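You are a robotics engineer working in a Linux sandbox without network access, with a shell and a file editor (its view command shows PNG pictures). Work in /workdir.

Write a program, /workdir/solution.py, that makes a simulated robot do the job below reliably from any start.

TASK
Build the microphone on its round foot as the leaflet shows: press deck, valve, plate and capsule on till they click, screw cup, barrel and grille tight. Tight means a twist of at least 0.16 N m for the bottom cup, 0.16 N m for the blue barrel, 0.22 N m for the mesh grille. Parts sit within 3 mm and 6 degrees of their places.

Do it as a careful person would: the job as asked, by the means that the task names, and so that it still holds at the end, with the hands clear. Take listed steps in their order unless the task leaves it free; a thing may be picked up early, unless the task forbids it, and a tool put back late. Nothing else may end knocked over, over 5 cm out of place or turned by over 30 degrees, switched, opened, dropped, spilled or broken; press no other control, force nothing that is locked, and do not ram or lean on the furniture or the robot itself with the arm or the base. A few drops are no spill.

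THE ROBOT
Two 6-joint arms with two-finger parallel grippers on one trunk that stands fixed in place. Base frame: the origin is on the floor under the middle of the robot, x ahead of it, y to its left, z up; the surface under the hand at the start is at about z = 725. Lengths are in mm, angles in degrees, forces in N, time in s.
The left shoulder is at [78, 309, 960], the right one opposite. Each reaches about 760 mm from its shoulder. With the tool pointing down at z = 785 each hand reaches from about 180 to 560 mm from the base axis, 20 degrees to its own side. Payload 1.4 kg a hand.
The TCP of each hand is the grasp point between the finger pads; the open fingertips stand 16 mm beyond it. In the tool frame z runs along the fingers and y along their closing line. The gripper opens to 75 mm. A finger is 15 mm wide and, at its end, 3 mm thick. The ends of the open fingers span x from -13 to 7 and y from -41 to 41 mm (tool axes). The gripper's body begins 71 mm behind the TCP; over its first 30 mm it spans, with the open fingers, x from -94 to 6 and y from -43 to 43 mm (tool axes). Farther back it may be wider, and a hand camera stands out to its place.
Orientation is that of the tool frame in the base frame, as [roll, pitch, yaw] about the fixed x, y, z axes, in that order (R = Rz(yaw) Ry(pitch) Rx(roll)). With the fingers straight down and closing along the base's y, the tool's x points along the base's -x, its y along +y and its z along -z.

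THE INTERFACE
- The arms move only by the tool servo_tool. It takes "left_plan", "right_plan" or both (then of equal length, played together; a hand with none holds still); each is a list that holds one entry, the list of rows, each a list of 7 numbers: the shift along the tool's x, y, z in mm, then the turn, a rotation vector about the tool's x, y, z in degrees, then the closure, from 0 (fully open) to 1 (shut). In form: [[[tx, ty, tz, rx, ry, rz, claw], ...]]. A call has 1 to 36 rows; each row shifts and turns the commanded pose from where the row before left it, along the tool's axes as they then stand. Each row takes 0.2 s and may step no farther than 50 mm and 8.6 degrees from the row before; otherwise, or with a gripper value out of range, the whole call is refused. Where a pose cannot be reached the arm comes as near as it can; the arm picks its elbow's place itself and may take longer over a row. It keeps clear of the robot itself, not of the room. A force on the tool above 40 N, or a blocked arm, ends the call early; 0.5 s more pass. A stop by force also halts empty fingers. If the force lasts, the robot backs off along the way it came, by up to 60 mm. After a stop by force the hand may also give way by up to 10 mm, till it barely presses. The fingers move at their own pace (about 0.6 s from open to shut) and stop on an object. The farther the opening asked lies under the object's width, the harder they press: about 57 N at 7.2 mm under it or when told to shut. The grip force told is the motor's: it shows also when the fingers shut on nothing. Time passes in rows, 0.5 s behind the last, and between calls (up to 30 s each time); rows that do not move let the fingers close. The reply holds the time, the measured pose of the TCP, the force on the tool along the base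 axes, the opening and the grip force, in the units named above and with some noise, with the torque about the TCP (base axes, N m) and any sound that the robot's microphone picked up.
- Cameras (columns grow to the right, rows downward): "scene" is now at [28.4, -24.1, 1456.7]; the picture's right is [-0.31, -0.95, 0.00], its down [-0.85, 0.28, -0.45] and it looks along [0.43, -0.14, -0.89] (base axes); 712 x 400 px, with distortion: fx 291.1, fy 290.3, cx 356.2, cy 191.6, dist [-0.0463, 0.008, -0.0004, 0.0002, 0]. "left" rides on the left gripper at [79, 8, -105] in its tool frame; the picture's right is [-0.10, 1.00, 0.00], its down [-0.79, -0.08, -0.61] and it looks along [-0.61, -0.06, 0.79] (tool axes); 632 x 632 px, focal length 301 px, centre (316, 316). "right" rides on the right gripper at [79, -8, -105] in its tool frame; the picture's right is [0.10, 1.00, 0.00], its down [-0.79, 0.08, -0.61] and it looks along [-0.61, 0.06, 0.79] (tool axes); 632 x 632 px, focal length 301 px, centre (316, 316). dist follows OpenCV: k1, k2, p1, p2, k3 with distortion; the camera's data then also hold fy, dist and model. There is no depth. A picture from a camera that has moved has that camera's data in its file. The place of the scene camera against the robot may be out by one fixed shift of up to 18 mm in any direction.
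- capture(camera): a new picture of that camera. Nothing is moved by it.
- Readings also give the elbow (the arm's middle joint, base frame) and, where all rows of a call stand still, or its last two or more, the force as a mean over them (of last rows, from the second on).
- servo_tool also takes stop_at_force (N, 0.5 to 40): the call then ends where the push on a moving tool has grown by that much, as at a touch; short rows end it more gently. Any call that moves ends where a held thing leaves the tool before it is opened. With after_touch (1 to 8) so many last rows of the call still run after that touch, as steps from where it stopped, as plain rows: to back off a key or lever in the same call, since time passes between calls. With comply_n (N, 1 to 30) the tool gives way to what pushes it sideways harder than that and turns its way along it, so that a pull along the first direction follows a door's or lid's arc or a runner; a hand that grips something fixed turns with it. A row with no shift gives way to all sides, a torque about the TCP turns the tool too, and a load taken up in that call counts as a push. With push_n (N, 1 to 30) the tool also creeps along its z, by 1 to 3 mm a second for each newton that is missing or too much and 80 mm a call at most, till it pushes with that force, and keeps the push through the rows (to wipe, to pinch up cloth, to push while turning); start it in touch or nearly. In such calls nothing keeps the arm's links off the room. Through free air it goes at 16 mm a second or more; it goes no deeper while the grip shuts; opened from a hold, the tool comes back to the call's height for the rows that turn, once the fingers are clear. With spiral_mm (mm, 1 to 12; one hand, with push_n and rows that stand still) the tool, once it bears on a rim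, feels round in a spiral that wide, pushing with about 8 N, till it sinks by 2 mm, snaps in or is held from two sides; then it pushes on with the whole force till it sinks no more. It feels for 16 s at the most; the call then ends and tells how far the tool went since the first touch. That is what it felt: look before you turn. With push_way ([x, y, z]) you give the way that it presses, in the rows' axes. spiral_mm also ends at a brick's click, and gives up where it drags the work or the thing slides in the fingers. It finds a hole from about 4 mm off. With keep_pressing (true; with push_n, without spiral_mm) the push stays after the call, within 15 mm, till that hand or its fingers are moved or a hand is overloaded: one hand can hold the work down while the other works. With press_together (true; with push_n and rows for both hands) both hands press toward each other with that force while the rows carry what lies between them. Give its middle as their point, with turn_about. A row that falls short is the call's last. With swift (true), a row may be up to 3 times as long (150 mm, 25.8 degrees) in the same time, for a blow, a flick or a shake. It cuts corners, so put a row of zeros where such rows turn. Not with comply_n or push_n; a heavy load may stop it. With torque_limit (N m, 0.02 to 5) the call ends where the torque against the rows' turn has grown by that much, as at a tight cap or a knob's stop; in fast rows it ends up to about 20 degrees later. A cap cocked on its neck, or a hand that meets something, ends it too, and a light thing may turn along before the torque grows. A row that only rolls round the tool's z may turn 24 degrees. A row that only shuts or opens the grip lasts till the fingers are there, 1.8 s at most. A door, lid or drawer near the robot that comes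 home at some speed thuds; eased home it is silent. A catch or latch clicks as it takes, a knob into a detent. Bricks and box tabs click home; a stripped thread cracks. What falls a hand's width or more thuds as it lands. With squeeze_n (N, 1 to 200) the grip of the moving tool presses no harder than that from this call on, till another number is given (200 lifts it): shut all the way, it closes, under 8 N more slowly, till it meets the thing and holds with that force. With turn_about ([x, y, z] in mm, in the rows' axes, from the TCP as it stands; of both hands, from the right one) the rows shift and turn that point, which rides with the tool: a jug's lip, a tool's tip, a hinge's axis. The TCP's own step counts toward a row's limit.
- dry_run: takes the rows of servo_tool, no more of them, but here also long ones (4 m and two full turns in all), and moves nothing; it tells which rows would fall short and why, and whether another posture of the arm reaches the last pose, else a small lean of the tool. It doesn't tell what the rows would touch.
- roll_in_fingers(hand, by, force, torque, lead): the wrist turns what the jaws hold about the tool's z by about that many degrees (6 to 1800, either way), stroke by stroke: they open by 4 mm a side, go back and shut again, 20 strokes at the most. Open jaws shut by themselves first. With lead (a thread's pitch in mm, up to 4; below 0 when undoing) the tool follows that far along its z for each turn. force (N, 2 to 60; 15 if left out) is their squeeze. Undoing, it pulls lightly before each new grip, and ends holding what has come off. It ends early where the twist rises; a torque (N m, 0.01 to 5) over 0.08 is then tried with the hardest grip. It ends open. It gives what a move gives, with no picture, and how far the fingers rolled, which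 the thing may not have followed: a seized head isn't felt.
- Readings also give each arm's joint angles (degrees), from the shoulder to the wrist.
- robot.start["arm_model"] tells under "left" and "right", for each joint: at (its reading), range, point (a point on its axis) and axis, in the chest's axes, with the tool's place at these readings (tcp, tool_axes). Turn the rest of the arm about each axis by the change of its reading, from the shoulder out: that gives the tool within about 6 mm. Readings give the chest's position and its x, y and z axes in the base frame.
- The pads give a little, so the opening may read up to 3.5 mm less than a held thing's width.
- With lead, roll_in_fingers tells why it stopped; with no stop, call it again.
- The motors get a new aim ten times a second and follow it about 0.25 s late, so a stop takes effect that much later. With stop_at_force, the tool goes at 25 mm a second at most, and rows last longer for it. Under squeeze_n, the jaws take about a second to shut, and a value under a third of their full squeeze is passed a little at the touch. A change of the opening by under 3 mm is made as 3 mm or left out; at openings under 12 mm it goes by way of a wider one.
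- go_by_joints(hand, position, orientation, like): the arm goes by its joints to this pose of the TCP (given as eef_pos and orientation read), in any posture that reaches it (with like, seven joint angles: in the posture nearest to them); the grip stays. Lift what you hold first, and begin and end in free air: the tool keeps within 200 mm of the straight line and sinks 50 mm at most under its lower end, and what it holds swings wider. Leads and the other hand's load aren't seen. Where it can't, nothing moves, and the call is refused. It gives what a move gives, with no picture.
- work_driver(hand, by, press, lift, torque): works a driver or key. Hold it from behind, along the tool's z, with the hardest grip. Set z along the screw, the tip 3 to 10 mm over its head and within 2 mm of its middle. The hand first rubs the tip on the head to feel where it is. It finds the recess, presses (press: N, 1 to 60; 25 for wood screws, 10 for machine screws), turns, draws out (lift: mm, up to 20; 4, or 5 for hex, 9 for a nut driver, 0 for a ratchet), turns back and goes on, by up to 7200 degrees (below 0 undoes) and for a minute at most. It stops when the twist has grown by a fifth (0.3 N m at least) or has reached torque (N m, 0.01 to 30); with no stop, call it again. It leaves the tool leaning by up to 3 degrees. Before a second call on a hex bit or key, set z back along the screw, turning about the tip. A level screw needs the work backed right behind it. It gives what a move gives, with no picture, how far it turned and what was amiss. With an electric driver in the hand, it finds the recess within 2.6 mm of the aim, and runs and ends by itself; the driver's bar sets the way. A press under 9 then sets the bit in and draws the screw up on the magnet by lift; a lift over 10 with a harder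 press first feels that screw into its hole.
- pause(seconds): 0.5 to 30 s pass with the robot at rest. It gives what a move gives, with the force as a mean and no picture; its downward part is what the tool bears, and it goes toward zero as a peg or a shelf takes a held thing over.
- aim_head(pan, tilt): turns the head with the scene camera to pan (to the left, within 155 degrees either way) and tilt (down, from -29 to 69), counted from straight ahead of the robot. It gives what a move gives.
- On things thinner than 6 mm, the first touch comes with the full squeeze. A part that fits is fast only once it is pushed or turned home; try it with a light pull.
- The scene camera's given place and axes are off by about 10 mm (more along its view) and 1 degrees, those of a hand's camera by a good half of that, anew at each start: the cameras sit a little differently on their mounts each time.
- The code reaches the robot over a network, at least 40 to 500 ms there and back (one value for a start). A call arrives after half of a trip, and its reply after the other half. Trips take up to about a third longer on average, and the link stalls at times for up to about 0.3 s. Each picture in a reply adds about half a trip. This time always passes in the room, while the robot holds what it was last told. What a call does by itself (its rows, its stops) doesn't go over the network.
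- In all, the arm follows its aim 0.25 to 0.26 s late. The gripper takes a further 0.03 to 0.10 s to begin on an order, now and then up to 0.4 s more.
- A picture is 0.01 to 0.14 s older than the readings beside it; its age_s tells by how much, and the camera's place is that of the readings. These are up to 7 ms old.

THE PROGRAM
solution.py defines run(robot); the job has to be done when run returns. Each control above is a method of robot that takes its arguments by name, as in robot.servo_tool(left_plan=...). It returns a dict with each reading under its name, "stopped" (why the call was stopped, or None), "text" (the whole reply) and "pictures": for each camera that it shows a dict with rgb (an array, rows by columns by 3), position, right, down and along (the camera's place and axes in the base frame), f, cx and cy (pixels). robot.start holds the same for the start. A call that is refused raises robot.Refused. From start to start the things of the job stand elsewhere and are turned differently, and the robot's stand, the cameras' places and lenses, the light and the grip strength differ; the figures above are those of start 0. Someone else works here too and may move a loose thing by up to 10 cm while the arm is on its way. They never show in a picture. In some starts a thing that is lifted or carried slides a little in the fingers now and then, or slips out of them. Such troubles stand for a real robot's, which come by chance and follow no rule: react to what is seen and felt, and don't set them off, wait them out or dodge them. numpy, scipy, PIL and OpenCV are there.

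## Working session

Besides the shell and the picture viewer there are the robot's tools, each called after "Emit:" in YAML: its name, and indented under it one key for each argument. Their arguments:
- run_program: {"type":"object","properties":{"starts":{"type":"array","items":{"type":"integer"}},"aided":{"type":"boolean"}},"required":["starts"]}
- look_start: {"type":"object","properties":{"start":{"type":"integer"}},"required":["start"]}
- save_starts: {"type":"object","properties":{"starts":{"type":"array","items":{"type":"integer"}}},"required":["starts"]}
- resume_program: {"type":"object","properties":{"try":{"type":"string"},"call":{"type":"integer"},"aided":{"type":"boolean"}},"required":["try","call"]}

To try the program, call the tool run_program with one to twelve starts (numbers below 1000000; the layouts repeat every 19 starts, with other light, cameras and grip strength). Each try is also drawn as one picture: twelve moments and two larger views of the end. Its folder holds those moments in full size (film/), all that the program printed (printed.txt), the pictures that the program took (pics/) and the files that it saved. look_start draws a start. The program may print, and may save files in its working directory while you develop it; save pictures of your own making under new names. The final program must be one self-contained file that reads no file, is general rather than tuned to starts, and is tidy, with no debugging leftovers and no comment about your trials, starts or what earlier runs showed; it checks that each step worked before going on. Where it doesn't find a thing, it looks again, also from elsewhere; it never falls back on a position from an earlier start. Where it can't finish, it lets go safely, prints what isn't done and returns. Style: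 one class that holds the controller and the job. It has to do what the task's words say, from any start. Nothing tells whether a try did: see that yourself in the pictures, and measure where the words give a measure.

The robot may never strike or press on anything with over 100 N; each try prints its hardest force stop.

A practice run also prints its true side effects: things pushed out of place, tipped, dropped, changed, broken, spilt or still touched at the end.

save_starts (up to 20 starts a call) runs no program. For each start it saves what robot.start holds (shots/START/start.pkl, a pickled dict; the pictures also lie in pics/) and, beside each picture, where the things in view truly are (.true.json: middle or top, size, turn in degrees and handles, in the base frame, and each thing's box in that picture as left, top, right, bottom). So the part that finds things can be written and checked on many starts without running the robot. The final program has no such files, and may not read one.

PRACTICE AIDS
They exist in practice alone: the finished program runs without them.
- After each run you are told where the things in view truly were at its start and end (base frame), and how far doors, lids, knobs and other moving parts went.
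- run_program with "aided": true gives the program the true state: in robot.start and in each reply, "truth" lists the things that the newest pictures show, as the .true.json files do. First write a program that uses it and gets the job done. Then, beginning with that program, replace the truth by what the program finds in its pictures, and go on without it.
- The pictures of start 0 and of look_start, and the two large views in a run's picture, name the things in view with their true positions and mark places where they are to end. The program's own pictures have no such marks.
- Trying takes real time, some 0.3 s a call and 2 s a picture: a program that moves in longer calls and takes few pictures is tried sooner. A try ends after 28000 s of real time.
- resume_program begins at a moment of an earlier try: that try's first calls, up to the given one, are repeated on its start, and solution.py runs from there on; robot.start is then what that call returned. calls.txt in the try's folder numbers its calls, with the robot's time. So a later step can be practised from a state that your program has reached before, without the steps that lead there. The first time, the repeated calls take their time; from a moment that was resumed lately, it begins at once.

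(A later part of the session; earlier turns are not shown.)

```bash
cd /workdir; cat src/p_hand*
```

```text
    # ------------------------------------------------------------ taking and putting down

    def look(self, hand, *names):
        """Takes a picture, and learns from the named things and those near by."""
        view = self.photograph(hand)
        eye = self.camera(view)[:3, 3]
        self.observe(view, hand)
        others = [n for n, t in self.things.items() if n not in (*names, "board") and not (t.lost or t.holder)]
        for name in sorted(others, key=lambda n: length(self.middle(n) - eye))[:3]:
            self.observe(view, name, least=0.45)
        for name in names:
            self.observe(view, name)
            if self.things[name].holder != "foot":
                self.mind_slide(view, name)
        return view

    def mind_slide(self, view, name):
        """Follows a thing that fits the view clearly better some way off its estimate."""
        doubt = self.slide_doubt(name, 4, 8)
        fit = self.compare(view, name, doubt)
        if fit and fit.score > view.found.get(name, 0.3) + 0.08:
            self.add_doubt(name, doubt + np.outer(fit.x, fit.x))
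            self.observe(view, name)

    def slide_doubt(self, name, shift, angle):
        """The covariance of a slide of a thing on its support, or between the fingers."""
        thing = self.things[name]
        if thing.holder not in HANDS:
            return level_spread(self.pose(name), thing.middle, [shift, shift, 0], [0, 0, angle])
        to_thing = adjoint(inv(thing.pose))
        return to_thing @ spread(shift * np.array([1, 0.1, 1]), angle * np.array([0.2, 1, 0.3])) @ to_thing.T

    def loosen(self, name, shift, angle):
        self.add_doubt(name, self.slide_doubt(name, shift, angle))

    def sight(self, hand, name):
        """Measures a thing from near by; False if it turns out to lie quite otherwise than thought."""
        thing = self.things[name]
        self.loosen(name, 2 * (not thing.holder), 2)
        view = self.look(hand, name)
        if thing.holder:
            return True
        moved = self.reconsider(view, name)
        if name not in view.found:
            self.lose(name, "isn't where it was")
        return not (name == "valve" and self.check_pins(view) or moved)

    def lose(self, name, why):
        """Gives up the estimate of a thing, which has to be sought anew."""
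        if self.things[name].holder:
            self.fallen.add(name)
        self.set_thing(name, self.pose(name), spread(30, 30))
        self.things[name].lost = True
        raise RuntimeError(f"the {name} {why}")

    def approach(self, name, pick):
        """Comes close over a thing; False if that shows that the pick doesn't suit."""
        hand = pick.hand
        self.travel(hand, self.joints_for(hand, rise(55) @ self.pose(name) @ pick.grasp), pick.opening)
        if not self.sight(hand, name):
            return False
        self.line(hand, rise(20) @ self.pose(name) @ pick.grasp)
        return self.sight(hand, name)

    def pinch(self, name, pick):
        hand, arm, part = pick.hand, self.arms[pick.hand], PARTS[name]
        self.line(hand, rise(5) @ self.pose(name) @ pick.grasp, step=12)
        self.settle(hand, rise(4) @ self.pose(name) @ pick.grasp, 2, tries=2)
        self.line(hand, self.pose(name) @ pick.grasp, step=4)
        self.settle(hand, self.pose(name) @ pick.grasp, 1)
        off = gap(np.eye(4), inv(self.tool(hand)) @ self.pose(name) @ pick.grasp)
        width = self.grip(hand, 0, part.squeeze)
        if not part.width - 5 < width < part.width + 3:
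            self.let_go(hand, pick.opening)
            self.fallen.add(name)
            self.lose(name, "isn't between the fingers")
        arm.taken_from = self.pose(name)
        self.set_thing(name, nudge(off * [1, 0, 1, 0, 1, 0]) @ inv(pick.grasp), np.zeros((6, 6)), hand)
        self.loosen(name, 1.2, 2)
        arm.held, arm.held_width, arm.load_point = name, width, np.zeros(3)

    def take(self, name, pick):
        self.pinch(name, pick)
        self.line(pick.hand, rise(55) @ self.tool(pick.hand))
        if not self.check_hold(pick.hand):
            raise RuntimeError(f"the {name} doesn't lie right in the fingers")

    def check_hold(self, hand):
        """Measures how the held thing lies between the fingers; False if it isn't to be made out."""
        name = self.arms[hand].held
        for shift, angle in ((0.5, 1), (4, 10)):
            self.loosen(name, shift, angle)
            if name in self.look(hand, name).found:
                return True
        return False

    def lean_on(self, hand, force, q=None):
        """Sets the downward force on the held part, from a posture or else from where the arm has got to."""
        arm = self.arms[hand]
        arm.load, arm.load_point = -force, self.things[arm.held].pose[:3, 3]
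        arm.way = np.sign(joint_torques(hand, arm.q, arm.load_point, -force * UP)) * [0, 1, 1, 0, 0, 0]
        change = (arm.motors if q is None else q) + self.lead(hand, arm.q, arm.way) - arm.aim
        n = int(np.abs(change).max() / 2) + 1
        return self.send(hand, [arm.aim + change * (k + 1) / n for k in range(n)])

    def let_go(self, hand, opening, height=45):
        """Opens the fingers and lifts them clear."""
        self.arms[hand].held, self.arms[hand].load = None, 0
        self.grip(hand, opening)
        self.line(hand, rise(height) @ self.tool(hand))

    def put_down(self, name, pose):
        hand, thing = self.things[name].holder, self.things[name]
        self.travel(hand, self.joints_for(hand, rise(40) @ pose @ inv(thing.pose)))
        self.check_hold(hand)
        self.line(hand, rise(8) @ pose @ inv(thing.pose))
        self.settle(hand, rise(7) @ pose @ inv(thing.pose), 2.5, tries=2)
        self.line(hand, rise(-4) @ pose @ inv(thing.pose), step=5)
        self.leave(name, pose)

    def leave(self, name, pose, doubt=2):
        """Lets go of a thing that has come to rest on the table about as meant."""
        hand, thing = self.things[name].holder, self.things[name]
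        rest = frame(p=(self.middle(name) - apply(pose, thing.middle)) * [1, 1, 0]) @ pose
        self.set_thing(name, rest, level_spread(rest, thing.middle, [doubt, doubt, 0.1], [0.1, 0.1, 3]))
        self.let_go(hand, min(75, PARTS[name].width + 16))
        self.sight(hand, name)

    # ------------------------------------------------------------ fitting parts

    def watch(self, hand, target, work):
        """Puts an idle hand where its camera sees a point from the side, clear of the other arm's postures."""
        arm, worker = self.arms[hand], OTHER[hand]
        toward = heading(target - SHOULDERS[hand])
        q = np.random.default_rng(0).uniform([toward - 70, -50, -30, -60, -75, -105], [toward + 70, 60, 75, 78, 75, 105],
                                             (40000, 6))
        q = np.vstack([arm.q, q[joint_room(q) > 8]])
        cameras = self.base(hand) @ forward(hand, q + arm.errors[1]) @ MOUNTS[hand]
        rays, own_ray = target - cameras[:, :3, 3], target - apply(self.tool(worker, work[0]), MOUNTS[worker][:3, 3])
        aside = lean(rays, cameras[:, :3, 2])
        cost = (length(rays) / 15 + (np.abs(lean(rays) - 100) - 10).clip(0) / 4 + np.abs(q - arm.q).max(1) / 25
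                + 6 * np.cos((heading(rays) - heading(own_ray)) * RAD) ** 2 + (aside - 25).clip(0) / 3)
        cost[0] -= 3
        order = np.flatnonzero((aside < 38) & (length(rays) < 400) & (length(rays) > 150))
        order = order[np.argsort(cost[order])]
        for group in np.array_split(order, len(order) // 60 + 1):
            group = group[self.apart(hand, q[group], work) > ARMS_APART]
            for k in group[self.clearance(hand, q[group], 75) > 25]:
                eye = cameras[k, :3, 3]
                probes = target + 28 * unit((eye - target) * [1, 1, 0]) + np.outer([-15, 0, 12], UP)
                hands = (inv(self.tool(hand, q[k])), 75), (inv(self.tool(worker, work[0])), self.arms[worker].width)
                if not any(hidden(gripper(width), apply(T, probes), apply(T, eye)).any() for T, width in hands):
                    with suppress(RuntimeError):
                        return k == 0 or self.travel(hand, q[k], 75)
        return self.travel(hand, REST[hand], 75)

    def look_at_work(self, *names):
        """Measures the stack and parts at it with both cameras; gives the best score of all that was seen."""
        first, second = (self.look(hand, *self.fitted, *names).found for hand in HANDS)
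        return {name: max(first.get(name, 0), second.get(name, 0)) for name in {*first, *second}}

    def seat(self, name):
        """The seat that is nearest to the part's present pose."""
        seats = self.seats(name)
        seat = seats[(seats[:, :3, 0] @ self.pose(name)[:3, 0]).argmax()]
        return seat if name == "card" else seat @ spin(heading((inv(seat) @ self.pose(name))[:3, 0]))

    def tool_at_seat(self, name, height):
        return self.seat(name) @ rise(height) @ inv(self.things[name].pose)

    def work_postures(self, name):
        """The easiest seat for the held part, and the arm's postures there, with those of a screw's stroke."""
        part, thing = PARTS[name], self.things[name]
        seats, strains = self.seats(name), self.seat_strain(name, thing.holder, inv(thing.pose), -3)
        for reach in range(STROKE // 10 if part.joint == "screw" else 0, -1, -1):
            costs = np.max([np.roll(strains, k) for k in range(reach + 1)], 0)
            if costs.min() < np.inf:
                seat, heights = seats[costs.argmin()], np.array([part.entry + 4, part.over + HEADROOM, 0])
                poses = np.r_[seat @ rise(heights), seat @ spin(np.linspace(-10 * reach, 0, reach // 3, endpoint=False))]
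                return seat, self.joints_for(thing.holder, poses @ inv(thing.pose))
        raise RuntimeError(f"the {thing.holder} hand can't reach the seat of the {name}")

    def offset(self, name):
        """How far a part is from its seat."""
        return self.pose(name)[:3, 3] - self.seat(name)[:3, 3]

    def is_in(self, name, rim):
        """Whether a part has got past a rim of its fit."""
        return PARTS[name].on in self.fitted and length(self.offset(name)[:2]) < 4.5 and self.offset(name)[2] < rim - 2.5

    def bring(self, name):
        """Brings the held part over its seat, with the other hand's camera looking on."""
        part, thing, hand = PARTS[name], self.things[name], self.things[name].holder
        seat, work = self.work_postures(name)
        self.travel(hand, work[1])
        self.watch(OTHER[hand], apply(seat, UP * part.entry), work)
        self.loosen(name, 0.5, 1)
        self.loosen("foot", 1, 0)
        if not any(fitted in self.look_at_work(name) for fitted in self.fitted[:2]):
            self.lose("foot", "isn't where it was")
        if part.over > part.entry + 8:
            self.line(hand, self.tool_at_seat(name, part.over + 5))
            self.look_at_work(name)
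            self.settle(hand, self.tool_at_seat(name, part.over + 4), 1, thing.pose[:3, 3])

    def enter(self, name, rim):
        """Lowers the held part past a rim; where it comes down on that, it is lifted and tried a little aside."""
        part, thing, hand = PARTS[name], self.things[name], self.things[name].holder
        for shift in PECKS:
            self.line(hand, self.tool_at_seat(name, rim + 5), step=10)
            self.look_at_work(name)
            self.dip(hand, frame(p=shift) @ self.tool_at_seat(name, rim), thing.pose[:3, 3], 2.5)
            if self.is_in(name, rim) or length((self.offset(name) - shift)[:2]) < 2:
                self.line(hand, self.tool_at_seat(name, rim - 7), step=3)
                for force in (4, 9)[:1 + (part.joint in ("click", "push"))]:
                    if not (self.fast or self.is_in(name, rim)):
                        self.lean_on(hand, force)
                        self.wiggle(hand)
                self.loosen(name, 1, 2)
                self.look_at_work(name)
                if self.fast or self.is_in(name, rim):
                    return
                self.lean_on(hand, 0)
            self.line(hand, self.tool_at_seat(name, rim + 8), step=10)
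            self.look_at_work(name)
        raise RuntimeError(f"the {name} doesn't go in")

    def wiggle(self, hand):
        """Rocks the wrist gently all round."""
        arm, angles = self.arms[hand], np.arange(16) * np.pi / 4
        middle = arm.aim - self.lead(hand, arm.q, arm.way) + self.lead(hand, arm.q, arm.way * [1, 1, 1, 0, 0, 1])
        circle = np.c_[np.zeros((16, 3)), np.cos(angles), 1.2 * np.sin(angles), 0 * angles]
        arm.way = arm.way * [1, 1, 1, 0, 0, 1]
        self.send(hand, [*(middle + circle * np.sin(np.linspace(0.6, 2.6, 16))[:, None] * 1.5), middle], still=1)

    def lower(self, name):
        """Slides a part that has entered down as far as it goes without force."""
        hand = self.things[name].holder
        self.line(hand, self.tool_at_seat(name, min(PARTS[name].thread, self.offset(name)[2] - 1)), step=6)
        self.lean_on(hand, 4)
        self.wiggle(hand)

    def press(self, name):
        """Presses harder and harder, square to the seat, till the part clicks."""
        hand = self.things[name].holder
        q = self.joints_for(hand, self.tool_at_seat(name, self.offset(name)[2]))
        for force in range(10, 35, 4):
            if self.fast or not self.lean_on(hand, force, q):
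                break

    def push_on(self, name):
        """Pushes a part that grips all the way down, till it sinks no more."""
        hand = self.things[name].holder
        for _ in range(8):
            height = self.offset(name)[2]
            self.lean_on(hand, 10)
            self.wiggle(hand)
            if self.offset(name)[2] > height - 0.7:
                break

    def arc(self, name, way, height):
        """Postures that carry the held part's grasp round its axis, for a stroke or as far as the arm goes."""
        hand = self.things[name].holder
        poses = self.seat(name) @ spin(way * np.r_[2, np.arange(7.5, STROKE + 1, 7.5)]) @ rise(height)
        path = self.joints_for(hand, poses @ inv(self.things[name].pose))
        free = (joint_room(path) > 5) & (self.apart(hand, path, self.arms[OTHER[hand]].q) > ARMS_APART - 15)
        return path[np.minimum.accumulate(free) | (np.arange(len(path)) == 0)]

    def screw(self, name):
        """Turns the held part stroke by stroke; where the twist rises, it is tightened in a fresh grip."""
        part, hand = PARTS[name], self.things[name].holder
        height = min(self.offset(name)[2], part.thread)
        for _ in range(24):
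            self.lean_on(hand, 4)
            start = self.tool(hand)
            free = self.follow(hand, self.arc(name, -1, self.offset(name)[2]), still=1, torque_limit=TWIST / 2)
            turned = (heading((inv(start) @ self.tool(hand))[:3, 0]) + 90) % 360 - 90
            self.stroke_done(name, turned)
            height = max(height - PITCH * turned / 360, 0)
            self.lean_on(hand, 0)
            self.grip(hand, part.width + 12)
            if not free:
                self.get_in_step(hand)
                self.loosen("foot", 2, 0)
                self.look_at_work()
            back = self.arc(name, 1, height)[:None if free else 4]
            self.follow(hand, back, still=2)
            self.settle(hand, self.tool(hand, back[-1]), 1.2, tries=3)
            self.grip(hand, 0)
            if not free and self.tighten(hand):
                self.fast = True
                return

    def tighten(self, hand):
        """Winds the twist up slowly, bearing down so that the foot stays; True if the thread stands it."""
        self.lean_on(hand, 14)
        aim = self.arms[hand].aim
        for roll in np.arange(2, 10):
            self.send(hand, [aim + np.eye(6)[5] * roll], still=2)
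            self.twist_done(hand, roll)
            if self.reply[hand + "_torque"][2] > TWIST:
                break
        return self.reply[hand + "_torque"][2] > 0.8 * TWIST

    def stroke_done(self, name, turned):
        pass

    def twist_done(self, hand, roll):
        pass

    def stack(self, name, pose, doubt):
        self.set_thing(name, inv(self.pose("foot")) @ pose, doubt, "foot")

    def release(self, name):
        """Leaves a part on the stack and measures how it sits there."""
        hand = self.things[name].holder
        self.lean_on(hand, 0)
        self.stack(name, self.pose(name), spread([0.7, 0.7, 2], [1.5, 1.5, 3]))
        self.let_go(hand, min(75, PARTS[name].width + 12), 25)
        if name not in self.look_at_work(name) and not self.fast:
            self.lose(name, "isn't to be seen in its fit")

    def retake(self, name):
        """Takes a part that is in its fit, but not home, straight from above."""
        picks = self.picks(name, self.pose(name))
        if not picks:
            raise RuntimeError(f"no hand can take the {name}")
        pick = min(picks, key=lambda pick: pick.cost + 2 * abs(pick.slant))
        self.approach(name, pick)
        self.pinch(name, pick)

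    def confirm(self, name):
        """Checks that a part is home; one that is fast there has its place for sure."""
        joint = PARTS[name].joint
        seated = length(self.offset(name)) < 2.8 and lean(self.pose(name)[:3, 2]) < 6
        if not {"click": self.fast, "screw": self.fast and seated}.get(joint, seated):
            self.fast = False
            raise RuntimeError(f"the {name} isn't home")
        if joint in ("click", "screw"):
            self.stack(name, self.seat(name), spread(0.15, [0.2, 0.2, 2]))
        self.fitted.append(name)
        self.fast = False

    def mount(self, name):
        """Fits a part, from wherever an earlier try has left it."""
        part, thing = PARTS[name], self.things[name]
        if not thing.holder:
            self.fetch(name)
        if thing.holder in HANDS:
            self.bring(name)
            self.fast = False
            for rim in part.rims:
                self.enter(name, rim)
        elif not self.fast:
            self.retake(name)
        if not self.fast:
            self.lower(name)
        if part.joint == "click" and not self.fast and lean(-self.tool(thing.holder)[:3, 2]) > 20:
            self.release(name)
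            self.retake(name)
        if part.joint != "drop" and not self.fast:
            {"click": self.press, "screw": self.screw, "push": self.push_on}[part.joint](name)
        if thing.holder in HANDS:
            self.release(name)
        self.confirm(name)
```

```bash
cd /workdir; cat src/a_geo.py src/c_parts.py
```

```text
"""Builds the valve microphone on its round foot, as the leaflet shows.

The hand cameras find the parts by fitting edge models of them. The same fits feed a Kalman filter
that learns how far the arms and cameras truly are from their readings. Grasps and paths are
searched against the same models. Lengths are in mm, angles in degrees, forces in N.
"""
from contextlib import suppress
from functools import lru_cache
from types import SimpleNamespace as Record

import cv2
import numpy as np
from scipy.spatial import ConvexHull
from scipy.spatial.transform import Rotation

HANDS = ("left", "right")
OTHER = {"left": "right", "right": "left"}
UP = np.array([0.0, 0.0, 1.0])
DOWN = np.diag([-1.0, 1.0, -1.0])
RAD = np.pi / 180
TABLE_Z = 725.0


# ---------------------------------------------------------------- geometry

def length(v):
    return np.linalg.norm(v, axis=-1)


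def unit(v):
    return v / (length(v)[..., None] + 1e-12)


def skew(v):
    return np.array([[0, -v[2], v[1]], [v[2], 0, -v[0]], [-v[1], v[0], 0]])


def turn(axis, degrees):
    K = skew(np.eye(3)["xyz".index(axis)] if isinstance(axis, str) else unit(axis))
    angle = np.asarray(degrees, float)[..., None, None] * RAD
    return np.eye(3) + np.sin(angle) * K + (1 - np.cos(angle)) * (K @ K)


def frame(R=np.eye(3), p=(0, 0, 0)):
    T = np.zeros(np.broadcast_shapes(np.shape(R)[:-2], np.shape(p)[:-1]) + (4, 4))
    T[..., :3, :3], T[..., :3, 3], T[..., 3, 3] = R, p, 1
    return T


def rise(height):
    return frame(p=np.multiply.outer(height, UP))


def spin(degrees):
    return frame(turn("z", degrees))


def inv(T):
    back = np.swapaxes(T[..., :3, :3], -1, -2)
    return frame(back, -(back @ T[..., :3, 3:])[..., 0])


def apply(T, points):
    if np.ndim(points) == 1:
        return T[..., :3, :3] @ points + T[..., :3, 3]
    return points @ np.swapaxes(T[..., :3, :3], -1, -2) + T[..., None, :3, 3]


def nudge(x):
    """The pose change given by a shift and a rotation vector."""
    return frame(cv2.Rodrigues(np.array(x[3:6], float))[0], x[:3])


def gap(T0, T1):
    """The shift and rotation vector, in base axes, that lead from T0 to T1."""
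    return np.r_[T1[:3, 3] - T0[:3, 3], Rotation.from_matrix(T1[:3, :3] @ T0[:3, :3].T).as_rotvec()]


def blend(T0, T1, share):
    d = np.multiply.outer(share, gap(T0, T1))
    return frame(Rotation.from_rotvec(d[..., 3:]).as_matrix() @ T0[:3, :3], T0[:3, 3] + d[..., :3])


def adjoint(T):
    """Takes a small motion given in the frame T to the outer frame."""
    R = T[:3, :3]
    return np.block([[R, skew(T[:3, 3]) @ R], [np.zeros((3, 3)), R]])


def lean(a, b=UP):
    return np.degrees(np.arccos(np.clip((unit(a) * unit(b)).sum(-1), -1, 1)))


def swing(a, b):
    """The smallest rotation that takes direction a to direction b."""
    return turn(np.cross(a, b) + [1e-9, 0, 0], lean(a, b))


def heading(v):
    return np.degrees(np.arctan2(v[..., 1], v[..., 0]))


def spread(shift, angle):
    """A pose covariance from the standard deviations of its shifts and angles."""
    return np.diag(np.r_[np.broadcast_to(shift, 3), np.broadcast_to(angle, 3) * RAD] ** 2)


# ---------------------------------------------------------------- the arms

SHOULDERS = {"left": np.array([60.0, 300, 960]), "right": np.array([60.0, -300, 960])}
LINKS = np.array([(0, 0, 0), (20, 0, 0), (0, 0, 264), (245, 0, 60), (74, 0, 0), (0, 0, 0)], float)
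AXES = "zyyyzx"
FLANGE = frame(turn("y", 90), (166.3, 0, -44))
LIMITS = np.array([(-140, -88, -60, -88, -88, -118), (140, 118, 85, 88, 88, 118)], float)
BACKLASH = np.array([0.17, 0.06, 0.02, 0.04, 0.07, 0.05])
FRICTION = np.array([0.36, 0.88, 0.78, 0.5, 0.52, 0.5]) + BACKLASH
SAG = np.array([0, 0.04, 0.06, 0.35, 0.35, 0])
JERKINESS = np.array([0.9, 1.2, 1.8, 0, 0, 0])
STIFFNESS = np.array([80, 80, 80, 10, 10, 10]) * 1000 * RAD
DRIFT = spread(0.5, 0.12)
MOUNTS = {"left": nudge(np.r_[79, 8, -105, np.radians([-28.43, -31.37, 91.83])]),
          "right": nudge(np.r_[79, -8, -105, np.radians([-30.58, -27.78, 81.13])])}


def link_frames(hand, q):
    """The frames of the six links and of the tool."""
    frames = [frame(p=SHOULDERS[hand])]
    for i, axis in enumerate(AXES):
        frames.append(frames[-1] @ frame(turn(axis, q[..., i]), LINKS[i]))
    return frames[1:] + [frames[-1] @ FLANGE]


def forward(hand, q):
    return link_frames(hand, q)[-1]


def inverse(hand, T, reach=1):
    """The joint angles for a tool pose; NaN where it is out of reach."""
    W = T @ inv(FLANGE)
    wrist = W[..., :3, 3] - SHOULDERS[hand]
    R = turn("z", -heading(wrist)) @ W[..., :3, :3]
    pitch = np.arctan2(-R[..., 2, 0], R[..., 0, 0])
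    out = length(wrist[..., :2]) - LINKS[1, 0] - LINKS[4, 0] * np.cos(pitch)
    up = wrist[..., 2] + LINKS[4, 0] * np.sin(pitch)
    upper, fore = length(LINKS[2:4])
    bend = (out ** 2 + up ** 2 - upper ** 2 - fore ** 2) / (2 * upper * fore)
    bend = np.arccos(np.where(np.abs(bend) < reach, np.clip(bend, -1, 1), np.nan))
    shoulder = np.arctan2(out, up) - np.arctan2(fore * np.sin(bend), upper + fore * np.cos(bend))
    elbow = bend - np.arctan2(LINKS[3, 0], LINKS[3, 2])
    return np.degrees(np.stack([heading(wrist) * RAD, shoulder, elbow, pitch - shoulder - elbow,
                                np.arcsin(np.clip(R[..., 1, 0], -1, 1)),
                                np.arctan2(-R[..., 1, 2], R[..., 1, 1])], -1))


def twists(hand, q):
    """The tool's motion about the base origin for one radian of each joint, joint by joint."""
    frames = link_frames(hand, q)
    axes = np.stack([T[..., :3, "xyz".index(a)] for T, a in zip(frames, AXES)], -2)
    points = np.stack([T[..., :3, 3] for T in frames[:6]], -2)
    return np.concatenate([np.cross(points, axes), axes], -1)


def joint_torques(hand, q, point, force):
    """The torques, in N mm, with which the joints exert a force at a point given in tool axes."""
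    moment = np.cross(apply(forward(hand, q), np.asarray(point, float)), force)
    wrench = np.concatenate(np.broadcast_arrays(force, moment), -1)
    return (twists(hand, q) @ wrench[..., None])[..., 0]


def sag_levers(hand, q):
    """The lever of the hand's own weight about each joint, in units of 100 mm."""
    return joint_torques(hand, q, (-35, 0, -90), -UP) / 100


def joint_room(q):
    """How many degrees the joints are from their nearest limit."""
    return np.nan_to_num(np.minimum(q - LIMITS[0], LIMITS[1] - q).min(-1), nan=-90)


def tool_pose(hand, point, yaw=0, tilt=0):
    """A tool pose that is yawed from the line to the shoulder, then tilted forward from straight down."""
    away = heading(np.asarray(point, float) - SHOULDERS[hand])
    return frame(turn("z", away + yaw) @ turn("y", -np.asarray(tilt)) @ DOWN, point)


def fill(corners, step):
    """Postures along straight joint moves between the corners."""
    pieces = [np.linspace(a, b, int(np.abs(b - a).max() / step) + 2)[1:] for a, b in zip(corners, corners[1:])]
    return np.vstack([corners[0], *pieces])


def paced(hand, path, step):
    """One posture of a path for each row: about a step apart, with a soft start and stop."""
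    moves = length(np.diff(forward(hand, path)[:, :3, 3], axis=0))
    turns = np.diff(path, axis=0) @ [[1, 0, 0], [0, 1, 0], [0, 1, 0], [0, 1, 0], [0, 0, 1], [-1, 0, 0]]
    effort = np.maximum(np.maximum(moves / step, length(turns) / 7.5), np.abs(np.diff(path, axis=0)).max(1) / 9)
    gone = np.cumsum(np.r_[0, effort + 1e-6])
    speeds = np.r_[0.5, np.ones(int(gone[-1])), 0.5, 0.2]
    return np.c_[[np.interp(np.cumsum(speeds) / speeds.sum() * gone[-1], gone, joint) for joint in path.T]].T


REST = {hand: inverse(hand, tool_pose(hand, (300, SHOULDERS[hand][1] * 1.25, 960), tilt=5)) for hand in HANDS}
ARMS_APART = 35
WORK_ROOM = 105
HEADROOM = 15
STROKE = 150
PITCH = 1.5
TWIST = 0.5
FOOT_WEIGHT = 13
PECKS = [(0, 0, 0)] * 3 + [(1.5, 0, 0), (-1.5, 0, 0), (0, 1.5, 0), (0, -1.5, 0)]
SURVEY = [(280, 320), (480, 280), (550, 200), (420, 140), (310, 190), (260, 240)]


# ---------------------------------------------------------------- the things of the job

ROUND = ("foot", "cup", "transformer", "valve", "barrel", "plate", "ring", "grille", "windscreen", "stand")

SHAPES = {
    "board": [box((-150, 150), (-340, 340), (11.9, 12), crease=0, step=6),
              box((-150, 150), (-340, 340), (0, 11.9), shows=False, step=60)],
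    "foot": [lathe([(0, 0), (60, 0), (62, 2, 0), (62, 7, .5), (52.3, 14.3, .3), (8, 19.7, .2), (8, 34.8, .2),
                    (12.6, 34.8), (12.6, 40.4), (4.6, 40.4, .3), (4.6, 47.5, .3), (3.5, 49), (0, 49)])],
    "cup": [lathe([(0, 0), (16, 0), (23.5, 5.3), (23.5, 18), (19.8, 18, .5), (19.8, 27, .3), (19.3, 28),
                   (15.4, 28), (14.7, 27, .3), (14.7, 18), (0, 18)])],
    "transformer": [lathe([(0, 0), (13.2, 0), (13.9, .8, 0), (13.9, 12.1), (13.9, 18.3), (13.9, 21, .3),
                           (13, 22, .5), (0, 22)])],
    "deck": [lathe([(0, 0), (18.4, 0, 0), (19.4, 1.3), (19.4, 15.5), (0, 15.5)]),
             lathe([(5.3, 15.5, 0), (9.2, 15.5), (9.2, 22, .6), (5.5, 22)], frame(p=(0, -6.3, 0))),
             *(convex([(s * x, 10 + t * y, z) for x in (8.2, 14.2)
                       for y, z in ((1.1, 15.5), (3.4, 15.5), (3.4, 29.3), (2.9, 29.3), (1.1, 26.1))], crease=.3)
               for s in (-1, 1) for t in (-1, 1))],
    "valve": [lathe([(0, 6), (7.2, 6, .5), (9, 8, 0), (9, 36, 0), (7.3, 40, 0), (4, 41.7, 0), (1.6, 42.2, 0),
                     (1.2, 45, 0), (0, 45)], clear=True),
              lathe([(0, 13.5), (7.2, 13.5), (7.2, 14.4), (5.9, 14.4, .3), (5.9, 31.2, .3), (7.2, 31.2),
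                     (7.2, 32.1), (0, 32.1)]),
              lathe([(0, 36.3), (7.2, 36.3), (7.2, 40, 0), (5, 40.8, 0), (0, 41.2)]),
              lathe([(0, 0), (5, 0), (5, 13.5), (0, 13.5)], clear=True, shows=False)],
    "card": [box((-12.1, 12.1), (-.9, .9), (0, 60), crease=.6), box((-5, 5), (-4.1, 4.1), (17, 26.5), crease=.5)],
    "barrel": [lathe([(21.5, 0), (23.5, 0), (23.5, 3.1), (23.5, 5.2), (23.5, 84), (23.5, 86), (23.5, 90.5),
                      (20.5, 90.5), (19.7, 108), (16.7, 108), (16.7, 100), (21.5, 88)])],
    "plate": [lathe([(0, 0), (15.1, 0), (15.1, 5.6), (19.4, 5.6), (19.4, 14.5), (2.7, 14.5), (2.7, 21.5, .5),
                     (2, 23, .5), (0, 23)])],
    "capsule": [lathe([(3.4, 0), (8.8, 0), (8.8, 10.6), (3.4, 10.6)]),
                lathe([(0, -5), (14.9, -5), (14.9, 5), (0, 5)], frame(turn("x", 90), (0, 0, 25)))],
    "ring": [lathe([(22, 0), (24.4, 0), (24.9, .6, 0), (24.9, 8.4, .3), (24.4, 9, .5), (22, 9, .5),
                    (21.3, 8.4, .3), (21.3, .6, 0)])],
    "grille": [lathe([(21.6, 0), (23.5, 0), (23.5, 12.4), (23.2, 52.4), (23.5, 56), (20.9, 59.9, 0),
                      (13.9, 64.2, 0), (6, 65.7, 0), (0, 66), (0, 12.7), (21.6, 12.7)])],
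    "windscreen": [lathe([(23, 0), (28.1, 0), (30, 4, 0), (30, 41.2, 0), (27.25, 49), (18, 51.9, 0), (9, 53.5, 0),
                          (0, 54), (0, 45), (23, 45)])],
    "rack": [box((-16, 16), (s * 1.1, s * 9.1), (0, 12)) for s in (-1, 1)],
    "stand": [lathe([(5.3, 0), (14, 0), (14, 8), (5.3, 8)])],
}


def part(width, grips, slant, on=None, seat=(0, 0, 0), rims=(0,), over=0, joint="drop", squeeze=200):
    """How a part is handled.

    grips: height on its axis and tool z of the pinch, best first. slant: the most that the tool may stand
    off its axis. seat: its place in the frame of the part that it goes on. rims, over: how far above the
    seat it has to get past a rim, and is clear of the work."""
    return Record(**locals(), entry=rims[0], thread=4.6 * (joint == "screw"))


PARTS = {
    "foot": part(25.2, [(37.6, 3)], 50),
    "cup": part(47, [(12, 8), (13, 10.5)], 0, "foot", (0, 0, 40.4), [8.6], 9, "screw"),
    "transformer": part(27.8, [(17, 11), (19, 11), (12, 8)], 40, "cup", (0, 0, 18), [10], 10),
    "deck": part(38.8, [(10.5, 10.5), (11.5, 11.5)], 25, "cup", (0, 0, 28), [12], 12, "click"),
    "valve": part(17.8, [(30.5, 7), (28.5, 10), (28.5, 11.7)], 70, "deck", (0, -6.3, 17), [6], 13, "click", 40),
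    "card": part(1.6, [(54, 8)], 20, "deck", (0, 10, 15.5), [13.8], 46),
    "barrel": part(47, [(76, 2), (66, 2), (54, 2)], 0, "cup", (0, 0, 18), [39.3, 25.3], 86, "screw"),
    "plate": part(38.8, [(12.5, 12.5), (11.5, 11.5)], 15, "barrel", (0, 0, 102.4), [5.6], 6, "click"),
    "capsule": part(29.8, [(25, 7), (25, 11.5), (25, 13.5)], 90, "plate", (0, 0, 14.5), [8.5], 9, "click"),
    "ring": part(49.8, [(5.5, 12), (7, 12.5), (8, 13)], 25, "barrel", (0, 0, 90.5), [26.4], 67),
    "grille": part(47, [(30, 3), (40, 3)], 0, "barrel", (0, 0, 99.5), [17.4], 58, "screw"),
    "windscreen": part(60, [(24, 3), (34, 3)], 20, "grille", (0, 0, 21), [36], 45, "push", 15),
}

# Sections of a finger: tool z, far and near tool x, thickness.
FINGER = [(16, -5.95, 5.95, 2.76), (-11.1, -26.2, 6.2, 7.5), (-45, -47.3, 7.1, 21.1)]


@lru_cache(maxsize=64)
def gripper(width):
    """The fingers at an opening, and what else of the hand can hide things."""
    bodies = [convex([(x, side * (width / 2 + y), z) for z, far, near, thick in FINGER[k:k + 2]
                      for x, y in ((far, 0), (near, 0), (near, thick), (far, thick / 3))], crease=0)
              for side in (-1, 1) for k in (0, 1)]
    for body in bodies:
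        body.edges = body.edges[(np.abs(body.edges[:, 5]) > 0.1) | (body.edges[:, 2] > 15)]
    roots = [box((-80, 10), (s * width / 2, s * (width / 2 + 26)), (-72, -44), shows=False) for s in (-1, 1)]
    return bodies + roots + [box((-94, 10), (-48, 48), (-200, -54), shows=False)]


# Balls that cover a finger (x, y from its pad, z, radius) and the rest of the hand, camera included.
FINGER_BALLS = np.array([(x, r, z, r) for z, far, r in ((14.6, -5.5, 1.4), (9, -9, 2), (2, -14, 2.6), (-8, -20, 3.6),
                                                        (-22, -29, 6), (-38, -42, 9), (-56, -78, 12))
                         for x in np.linspace(far, 6.5 - r, 3 + (z < -50))])
HAND_BALLS = np.array([*((x, y, -86, 18) for x in (-78, -44, -10) for y in (-28, 0, 28)),
                       *((x, 0, -64, 9) for x in (-72, -48, -24, -2)),
                       (-44, 0, -120, 35), (-44, 0, -166, 42), (84, 0, -111, 21), (50, 0, -128, 9), (15, 0, -143, 9)])
ARM_BALLS = [(1, (0, 0, 130), 36), (2, (0, 0, 0), 55), (2, (80, 0, 55), 42), (2, (160, 0, 60), 46),
             (3, (0, 0, 0), 50), (3, (70, 0, 60), 50)]

# What stands around the board: the robot's platform, mast and shoulders, the leaflet, and the clutter on both sides.
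SURROUNDINGS = [box((-200, 190), (-420, 420), (600, 905)), box((-60, 50), (-45, 45), (895, 1500)),
                *(lathe([(0, -65), (70, -65), (70, 40), (0, 40)], frame(p=SHOULDERS[hand])) for hand in HANDS),
                box((745, 900), (-400, 400), (600, 1050)), box((330, 760), (350, 700), (600, 800)),
                box((330, 760), (-700, -392), (600, 756))]


def body_points(body):
    """Points spread over a body's surface."""
    if body.planes is not None:
        return body.edges[:, :3]
    angle, r, z = body.rings[:, :3].T
    sides = apply(spin(np.arange(0, 360, 45)), np.insert(body.sides[::3, :2], 1, 0, 1))
    return apply(body.pose, np.vstack([np.c_[r * np.cos(angle), r * np.sin(angle), z], *sides]))


@lru_cache(maxsize=None)
def model_of(name):
    """A thing's shape, points on its surface and on its hull, and a ball that holds it."""
    points = np.vstack([body_points(body) for body in SHAPES[name]])
    middle = (points.min(0) + points.max(0)) / 2
    ways = unit(np.random.default_rng(0).normal(size=(150, 3)))
    skin = points[np.unique(np.round(points / 6), axis=0, return_index=True)[1]]
    return Record(shape=SHAPES[name], middle=middle, radius=length(points - middle).max(), height=points[:, 2].max(),
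                  skin=skin, hull=np.r_[points[np.unique((points @ ways.T).argmax(0))], skin[::len(skin) // 60 + 1]])


def shape_distance(shape, points, limit):
    """The distances of points from a shape, as far as they are under the limit."""
    result = np.full(points.shape[:-1], float(limit))
    for body in shape:
        near = ((points - body.middle) ** 2).sum(-1) < (body.radius + limit) ** 2
        result[near] = np.minimum(result[near], body_distance(body, points[near]))
    return result
```

```bash
cd /workdir; cat src/o_plan.py src/r_job.py src/z_run.py
```

```text
    # ------------------------------------------------------------ choosing grasps and places

    def strain(self, hand, tools, width, heights, skip=(), least=0.9):
        """How awkward it is to come down to each tool pose; infinite where it can't be done."""
        result = np.full(len(tools), np.inf)
        q = self.joints_for(hand, rise(np.array(heights, float))[:, None] @ tools)
        k = np.flatnonzero(joint_room(q).min(0) > 3)
        if len(k):
            q = q[:, k]
            room = self.clearance(hand, q, width, skip)
            tight = 2 * (3 - room[0]).clip(0) + (12 - room[-1]).clip(0)
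            result[k] = np.where(room.min(0) > least, tight, np.inf) + (
                length(tools[k, :2, 3] - SHOULDERS[hand][:2]) / 25 + (15 - joint_room(q).min(0)).clip(0)
                + np.abs(q[0, :, 4]) / 12 + np.abs(q[0, :, 5]) / 25)
        return result

    def picks(self, name, pose):
        """The ways in which a hand can pinch a part at a pose, best first."""
        part, found = PARTS[name], []
        first = heading(pose[2, :3]) if name in ROUND or name == "deck" else 0
        spins = {"card": [0, 180], "capsule": [90, 270]}.get(name, first + np.arange(0, 360, 15))
        kinds = np.array([(rank, *grip, slant, angle) for rank, grip in enumerate(part.grips)
                          for slant in np.arange(-135, 136, 7.5) for angle in spins])
        rank, height, depth, slant, angle = kinds.T
        grasps = spin(angle) @ rise(height) @ frame(turn("y", -slant) @ DOWN) @ rise(-depth)
        tools = pose @ grasps
        steep, slope = lean(-tools[:, :3, 2]), np.abs(lean(tools[:, :3, 1]) - 90)
        for hand in HANDS:
            k = np.flatnonzero((steep < 62) & (slope < 25))
            for cramped, spare in enumerate((22, 14, 9)):
                opening = min(75, part.width + spare)
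                cost = self.strain(hand, tools[k], opening, (0, 10, 25, 55))
                cost += 4 * rank[k] + steep[k] / 6 + slope[k] / 2 + 5 * cramped
                found += [Record(hand=hand, grasp=grasps[i], kind=(hand, rank[i], slant[i]), slant=slant[i],
                                 opening=opening, cost=c) for i, c in zip(k, cost) if c < np.inf]
                k = k[cost == np.inf]
        return sorted(found, key=lambda pick: pick.cost)

    def place_of(self, name):
        """Where a part is on the stack, or is going to be."""
        if name in self.fitted:
            return self.pose(name)
        return self.place_of(PARTS[name].on) @ frame(p=PARTS[name].seat) if PARTS[name].on else frame(p=self.site)

    def seats(self, name):
        """The poses that a part may take on the stack."""
        turns = np.arange(0, 360, 180 if name == "card" else 10)
        return self.place_of(PARTS[name].on) @ frame(p=PARTS[name].seat) @ spin(turns)

    def seat_strain(self, name, hand, grasp, least=0.9):
        part, tools = PARTS[name], self.seats(name) @ grasp
        return self.strain(hand, tools, part.width + 8, (0, part.entry, part.over + HEADROOM), (name,), least)

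    def free_spots(self, name):
        """Points on the bare table in front of the board where a part has room."""
        radius = self.things[name].radius
        spots = np.mgrid[260:480:20, -340:341:20, TABLE_Z:TABLE_Z + 1].reshape(3, -1).T
        front = apply(inv(self.things["board"].pose), spots)[:, 0] < -150 - PARTS[name].width / 2 - 12
        spots = spots[front & (length(spots[:, :2] - self.site[:2]) > WORK_ROOM + radius)]
        room = np.min([length((spots - self.middle(n))[:, :2]) - t.radius for n, t in self.things.items()
                       if n not in (name, "board") and not t.lost], 0) - radius
        return spots[room > 15], (45 - room[room > 15]).clip(0) / 3

    def plan(self, name, just_aside=False):
        """The best next move for a part: a pick, and where to put it down if it can't be fitted from there."""
        part = PARTS[name]
        picks = self.picks(name, self.pose(name))
        kinds = list({pick.kind: pick for pick in reversed(picks)}.values())
        kinds.sort(key=lambda pick: pick.cost)
        ready = [] if just_aside else [pick for pick in (kinds if name != "card" else picks)
                                       if abs(pick.slant) <= part.slant][:24]
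        for pick in ready:
            pick.total = pick.cost + self.seat_strain(name, pick.hand, pick.grasp).min() + abs(pick.slant) / 10
        if ready and min(pick.total for pick in ready) < np.inf:
            return min(ready, key=lambda pick: pick.total), None
        return self.staging(name, kinds)

    def staging(self, name, picks):
        """A pick, and a pose on the table from which the part is better taken again."""
        part, (spots, crowding) = PARTS[name], self.free_spots(name)
        top = rise(part.grips[0][0] + part.grips[0][1]) @ frame(DOWN)
        upright = (frame(p=spots)[:, None] @ spin(np.arange(0, 360, 20))).reshape(-1, 4, 4)
        after = np.min([self.strain(hand, upright @ top, part.width + 14, (5, 55), (name,)).reshape(len(spots), -1).min(1)
                        + min(self.seat_strain(name, hand, top).min(), 90) for hand in HANDS], 0) + crowding
        options = []
        if name != "valve" and name != "capsule":
            k = np.repeat(after <= np.sort(after)[:60].max(initial=0), 18)
            for pick in [pick for pick in picks if abs(pick.slant) <= 75][:14]:
                cost = self.strain(pick.hand, upright[k] @ pick.grasp, min(75, part.width + 14), (0, 25, 55), (name,))
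                cost += np.repeat(after, 18)[k] + pick.cost + abs(pick.slant) / 10
                options.append((cost.min(initial=np.inf), pick, upright[k][cost.argmin()] if len(cost) else None))
        if options and min(cost for cost, _, _ in options) < np.inf:
            return min(options, key=lambda option: option[0])[1:]
        return self.laying(name, picks, spots, crowding)

    def laying(self, name, picks, spots, crowding):
        """A pick, and a pose in which the part lies so that a hand can turn it upright."""
        thing, options = self.things[name], []
        for pick in [pick for pick in picks if abs(pick.slant) > 25][:6]:
            up = -unit(pick.grasp[:3, 2] * [1, 1, 0])
            lying = frame(turn("y", 8 * (name == "capsule")) @ [UP, np.cross(up, UP), up]) @ frame(p=-thing.middle)
            lying = rise(-apply(lying, thing.skin)[:, 2].min()) @ lying
            poses = (frame(p=spots)[:, None] @ spin(np.arange(0, 360, 30)) @ lying).reshape(-1, 4, 4)
            cost = self.strain(pick.hand, poses @ pick.grasp, pick.opening, (0, 25, 55), (name,))
            cost += np.repeat(crowding, 12) + pick.cost
            for way in range(12):
                k = 12 * cost[way::12].argmin() + way
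                options += [(cost[k], pick, poses[k])] * int(cost[k] < np.inf)
        best, kept = None, thing.pose
        for cost, pick, pose in sorted(options, key=lambda option: option[0])[:24]:
            thing.pose = pose
            cost += min((p.cost for p in self.picks(name, pose) if abs(p.slant) <= 52.5), default=200)
            if best is None or cost < best[0]:
                best = cost, pick, pose
        thing.pose = kept
        if best is None:
            raise RuntimeError(f"no hand can take the {name}")
        return best[1:]


    # ------------------------------------------------------------ the job

    def viewpoints(self, scatter=0):
        """Postures from which the hands' cameras see the whole table between them."""
        points = []
        for hand, side in zip(HANDS, (1, -1)):
            for x, y in SURVEY:
                dx, dy, yaw = self.random.uniform(-scatter, scatter, 3)
                q = inverse(hand, tool_pose(hand, np.add((x + dx, side * y + dy, 890), np.outer([0, 30, 60], UP)), yaw, 15))
                points += [(hand, posture) for posture in q[self.clearance(hand, q, 75) > 15][:1]]
        return points

    def views_from(self, points):
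        """Pictures from those viewpoints that the hands get to."""
        for hand, q in points:
            with suppress(RuntimeError):
                self.travel(hand, q, 75)
                yield self.photograph(hand)

    def survey(self):
        """Finds the board and all things on and before it."""
        for scatter in (0, 35, 50):
            views = list(self.views_from(self.viewpoints(scatter)))
            for hand in HANDS * (not scatter):
                self.find_fingers([view for view in views if view.hand == hand][1::3])
            if "board" in self.things or self.find_board(views):
                for name in LOOKS:
                    if name not in self.things or self.things[name].lost:
                        self.find(name, views)
                if not any(self.things[name].lost for name in PARTS):
                    return
        if "board" not in self.things:
            raise RuntimeError("the parts board isn't to be seen")

    def find_on_stack(self, name):
        """Looks whether a part that was lost at the stack is in its fit."""
        part, last = PARTS[name], self.pose(name)
        if part.on not in self.fitted or length(self.offset(name)[:2]) > 30:
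            return False
        seat = self.seat(name)
        self.stack(name, seat @ rise(part.thread), spread([0.7, 0.7, 3], [3, 3, 5]))
        for hand in HANDS:
            self.watch(hand, apply(seat, UP * part.entry), self.arms[OTHER[hand]].q[None])
        if self.look_at_work(name).get(name, 0) < 0.4:
            self.set_thing(name, last, spread(30, 30))
            self.things[name].lost = True
        return not self.things[name].lost

    def locate(self, name):
        """Seeks a lost part, first where it was and then from farther and farther away."""
        last = self.middle(name)
        if self.find_on_stack(name):
            return
        for scatter in (0, 35, 50):
            points, views = self.viewpoints(scatter), []
            points.sort(key=lambda point: length(forward(*point)[:3, 3] - last - [30, 0, 0]))
            for view in self.views_from(points):
                views.append(view)
                self.observe(view, view.hand)
                if len(views) % 3 == 0 and self.find(name, views):
                    return
        raise RuntimeError(f"the {name} isn't to be seen")

    def choose_site(self):
        """A place for the foot that both hands reach, with few parts in the way; gives those parts."""
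        sites = np.mgrid[265:311:5, -70:1:10, TABLE_Z:TABLE_Z + 1].reshape(3, -1).T
        sites = sites[apply(inv(self.pose("board")), sites)[:, 0] < -150 - 62 - 18]
        names = list(PARTS)[1:]
        near = np.array([length((sites - self.middle(n))[:, :2]) < WORK_ROOM + self.things[n].radius for n in names])
        k = (near.sum(0) + length(sites[:, :2] - (285, -30)) / 40).argmin()
        self.site = sites[k]
        return [name for name, close in zip(names, near[:, k]) if close]

    def place_foot(self, name):
        """Carries the foot to the site in one sweep: its weight bends the arm so far that a halt counts as blocked."""
        poses, options = frame(p=self.site) @ spin(np.arange(0, 360, 15)), []
        for pick in self.picks(name, self.pose(name))[:40]:
            costs = self.strain(pick.hand, poses @ pick.grasp, 42, (0, 25, 55), (name,)) + pick.cost
            options.append((costs.min(), pick, poses[costs.argmin()]))
        _, pick, pose = min(options, key=lambda option: option[0])
        hand = pick.hand
        self.travel(OTHER[hand], REST[OTHER[hand]], 75)
        if not self.approach(name, pick):
            raise RuntimeError("the foot has been moved")
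        self.pinch(name, pick)
        down = self.joints_for(hand, rise(np.array([30.0, 19, 10, 4, 0, -2, -3, -3])) @ pose @ pick.grasp)
        across = self.route(hand, down[0], self.arms[hand].width)
        self.make_way(hand, np.r_[across, down])
        path = np.r_[[across[0]] * 2, paced(hand, across, 30)[:-1], down]
        self.follow(hand, path, still=2, loads=FOOT_WEIGHT * np.r_[0.35, 0.7, np.ones(len(path) - 5), 0.7, 0.3, 0])
        self.leave(name, pose, doubt=5)
        if length(self.pose(name)[:2, 3] - self.site[:2]) > 20:
            raise RuntimeError("the foot hasn't got to its place")
        self.fitted.append(name)

    def fetch(self, name, just_aside=False):
        """Takes a part so that it can be fitted, putting it down for a new grasp where need be."""
        for _ in range(8):
            pick, place = self.plan(name, just_aside)
            if self.approach(name, pick):
                self.take(name, pick)
                if place is not None:
                    self.put_down(name, place)
                if place is None or just_aside:
                    return
        raise RuntimeError(f"no hand gets a good hold of the {name}")

    def put_aside(self, name):
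        self.fetch(name, just_aside=True)

    def recover(self):
        """Frees the hands after a trouble: a part stays in its fit if it is in, or else goes back where it was."""
        for hand, arm in self.arms.items():
            name = arm.held
            if name == "foot":
                self.leave(name, frame(p=self.site), doubt=10)
            elif name and self.is_in(name, PARTS[name].entry):
                self.release(name)
            elif name:
                self.lean_on(hand, 0)
                if PARTS[name].on in self.fitted and length(self.offset(name)[:2]) < 15:
                    self.line(hand, self.tool_at_seat(name, PARTS[name].over + HEADROOM))
                self.put_down(name, arm.taken_from)
            elif arm.width < 70 and arm.closure == 1:
                self.let_go(hand, 60, 25)

    def persist(self, step, name):
        """Does a step for a part, and tries it afresh after a trouble."""
        troubles = RuntimeError, ValueError, self.robot.Refused
        for _ in range(6):
            try:
                for needed in ("foot", name):
                    if self.things[needed].lost:
                        self.locate(needed)
                return step(name)
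            except troubles as trouble:
                print(f"Trouble: {trouble}.")
                with suppress(*troubles):
                    self.recover()
        raise RuntimeError(f"the tries with the {name} are used up")

    def withdraw(self):
        """Lowers and lets go of anything that is still held, and takes both hands clear."""
        for hand, arm in self.arms.items():
            with suppress(RuntimeError, ValueError, self.robot.Refused):
                if arm.held:
                    thing = self.things[arm.held]
                    room = self.room_at(apply(self.pose(arm.held), thing.skin), limit=300).min()
                    self.line(hand, rise(-room) @ self.tool(hand), step=8)
                    self.let_go(hand, 75)
                self.travel(hand, REST[hand], 75)

    def build(self):
        try:
            self.survey()
            for name in self.choose_site():
                self.persist(self.put_aside, name)
            self.persist(self.place_foot, "foot")
            for name in list(PARTS)[1:]:
                self.persist(self.mount, name)
            print("The microphone is built.")
        except (RuntimeError, ValueError, self.robot.Refused) as trouble:
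            print(f"Not done, as {trouble}: {', '.join(name for name in PARTS if name not in self.fitted)}.")
        self.withdraw()


def run(robot):
    MicrophoneBuilder(robot).build()
```

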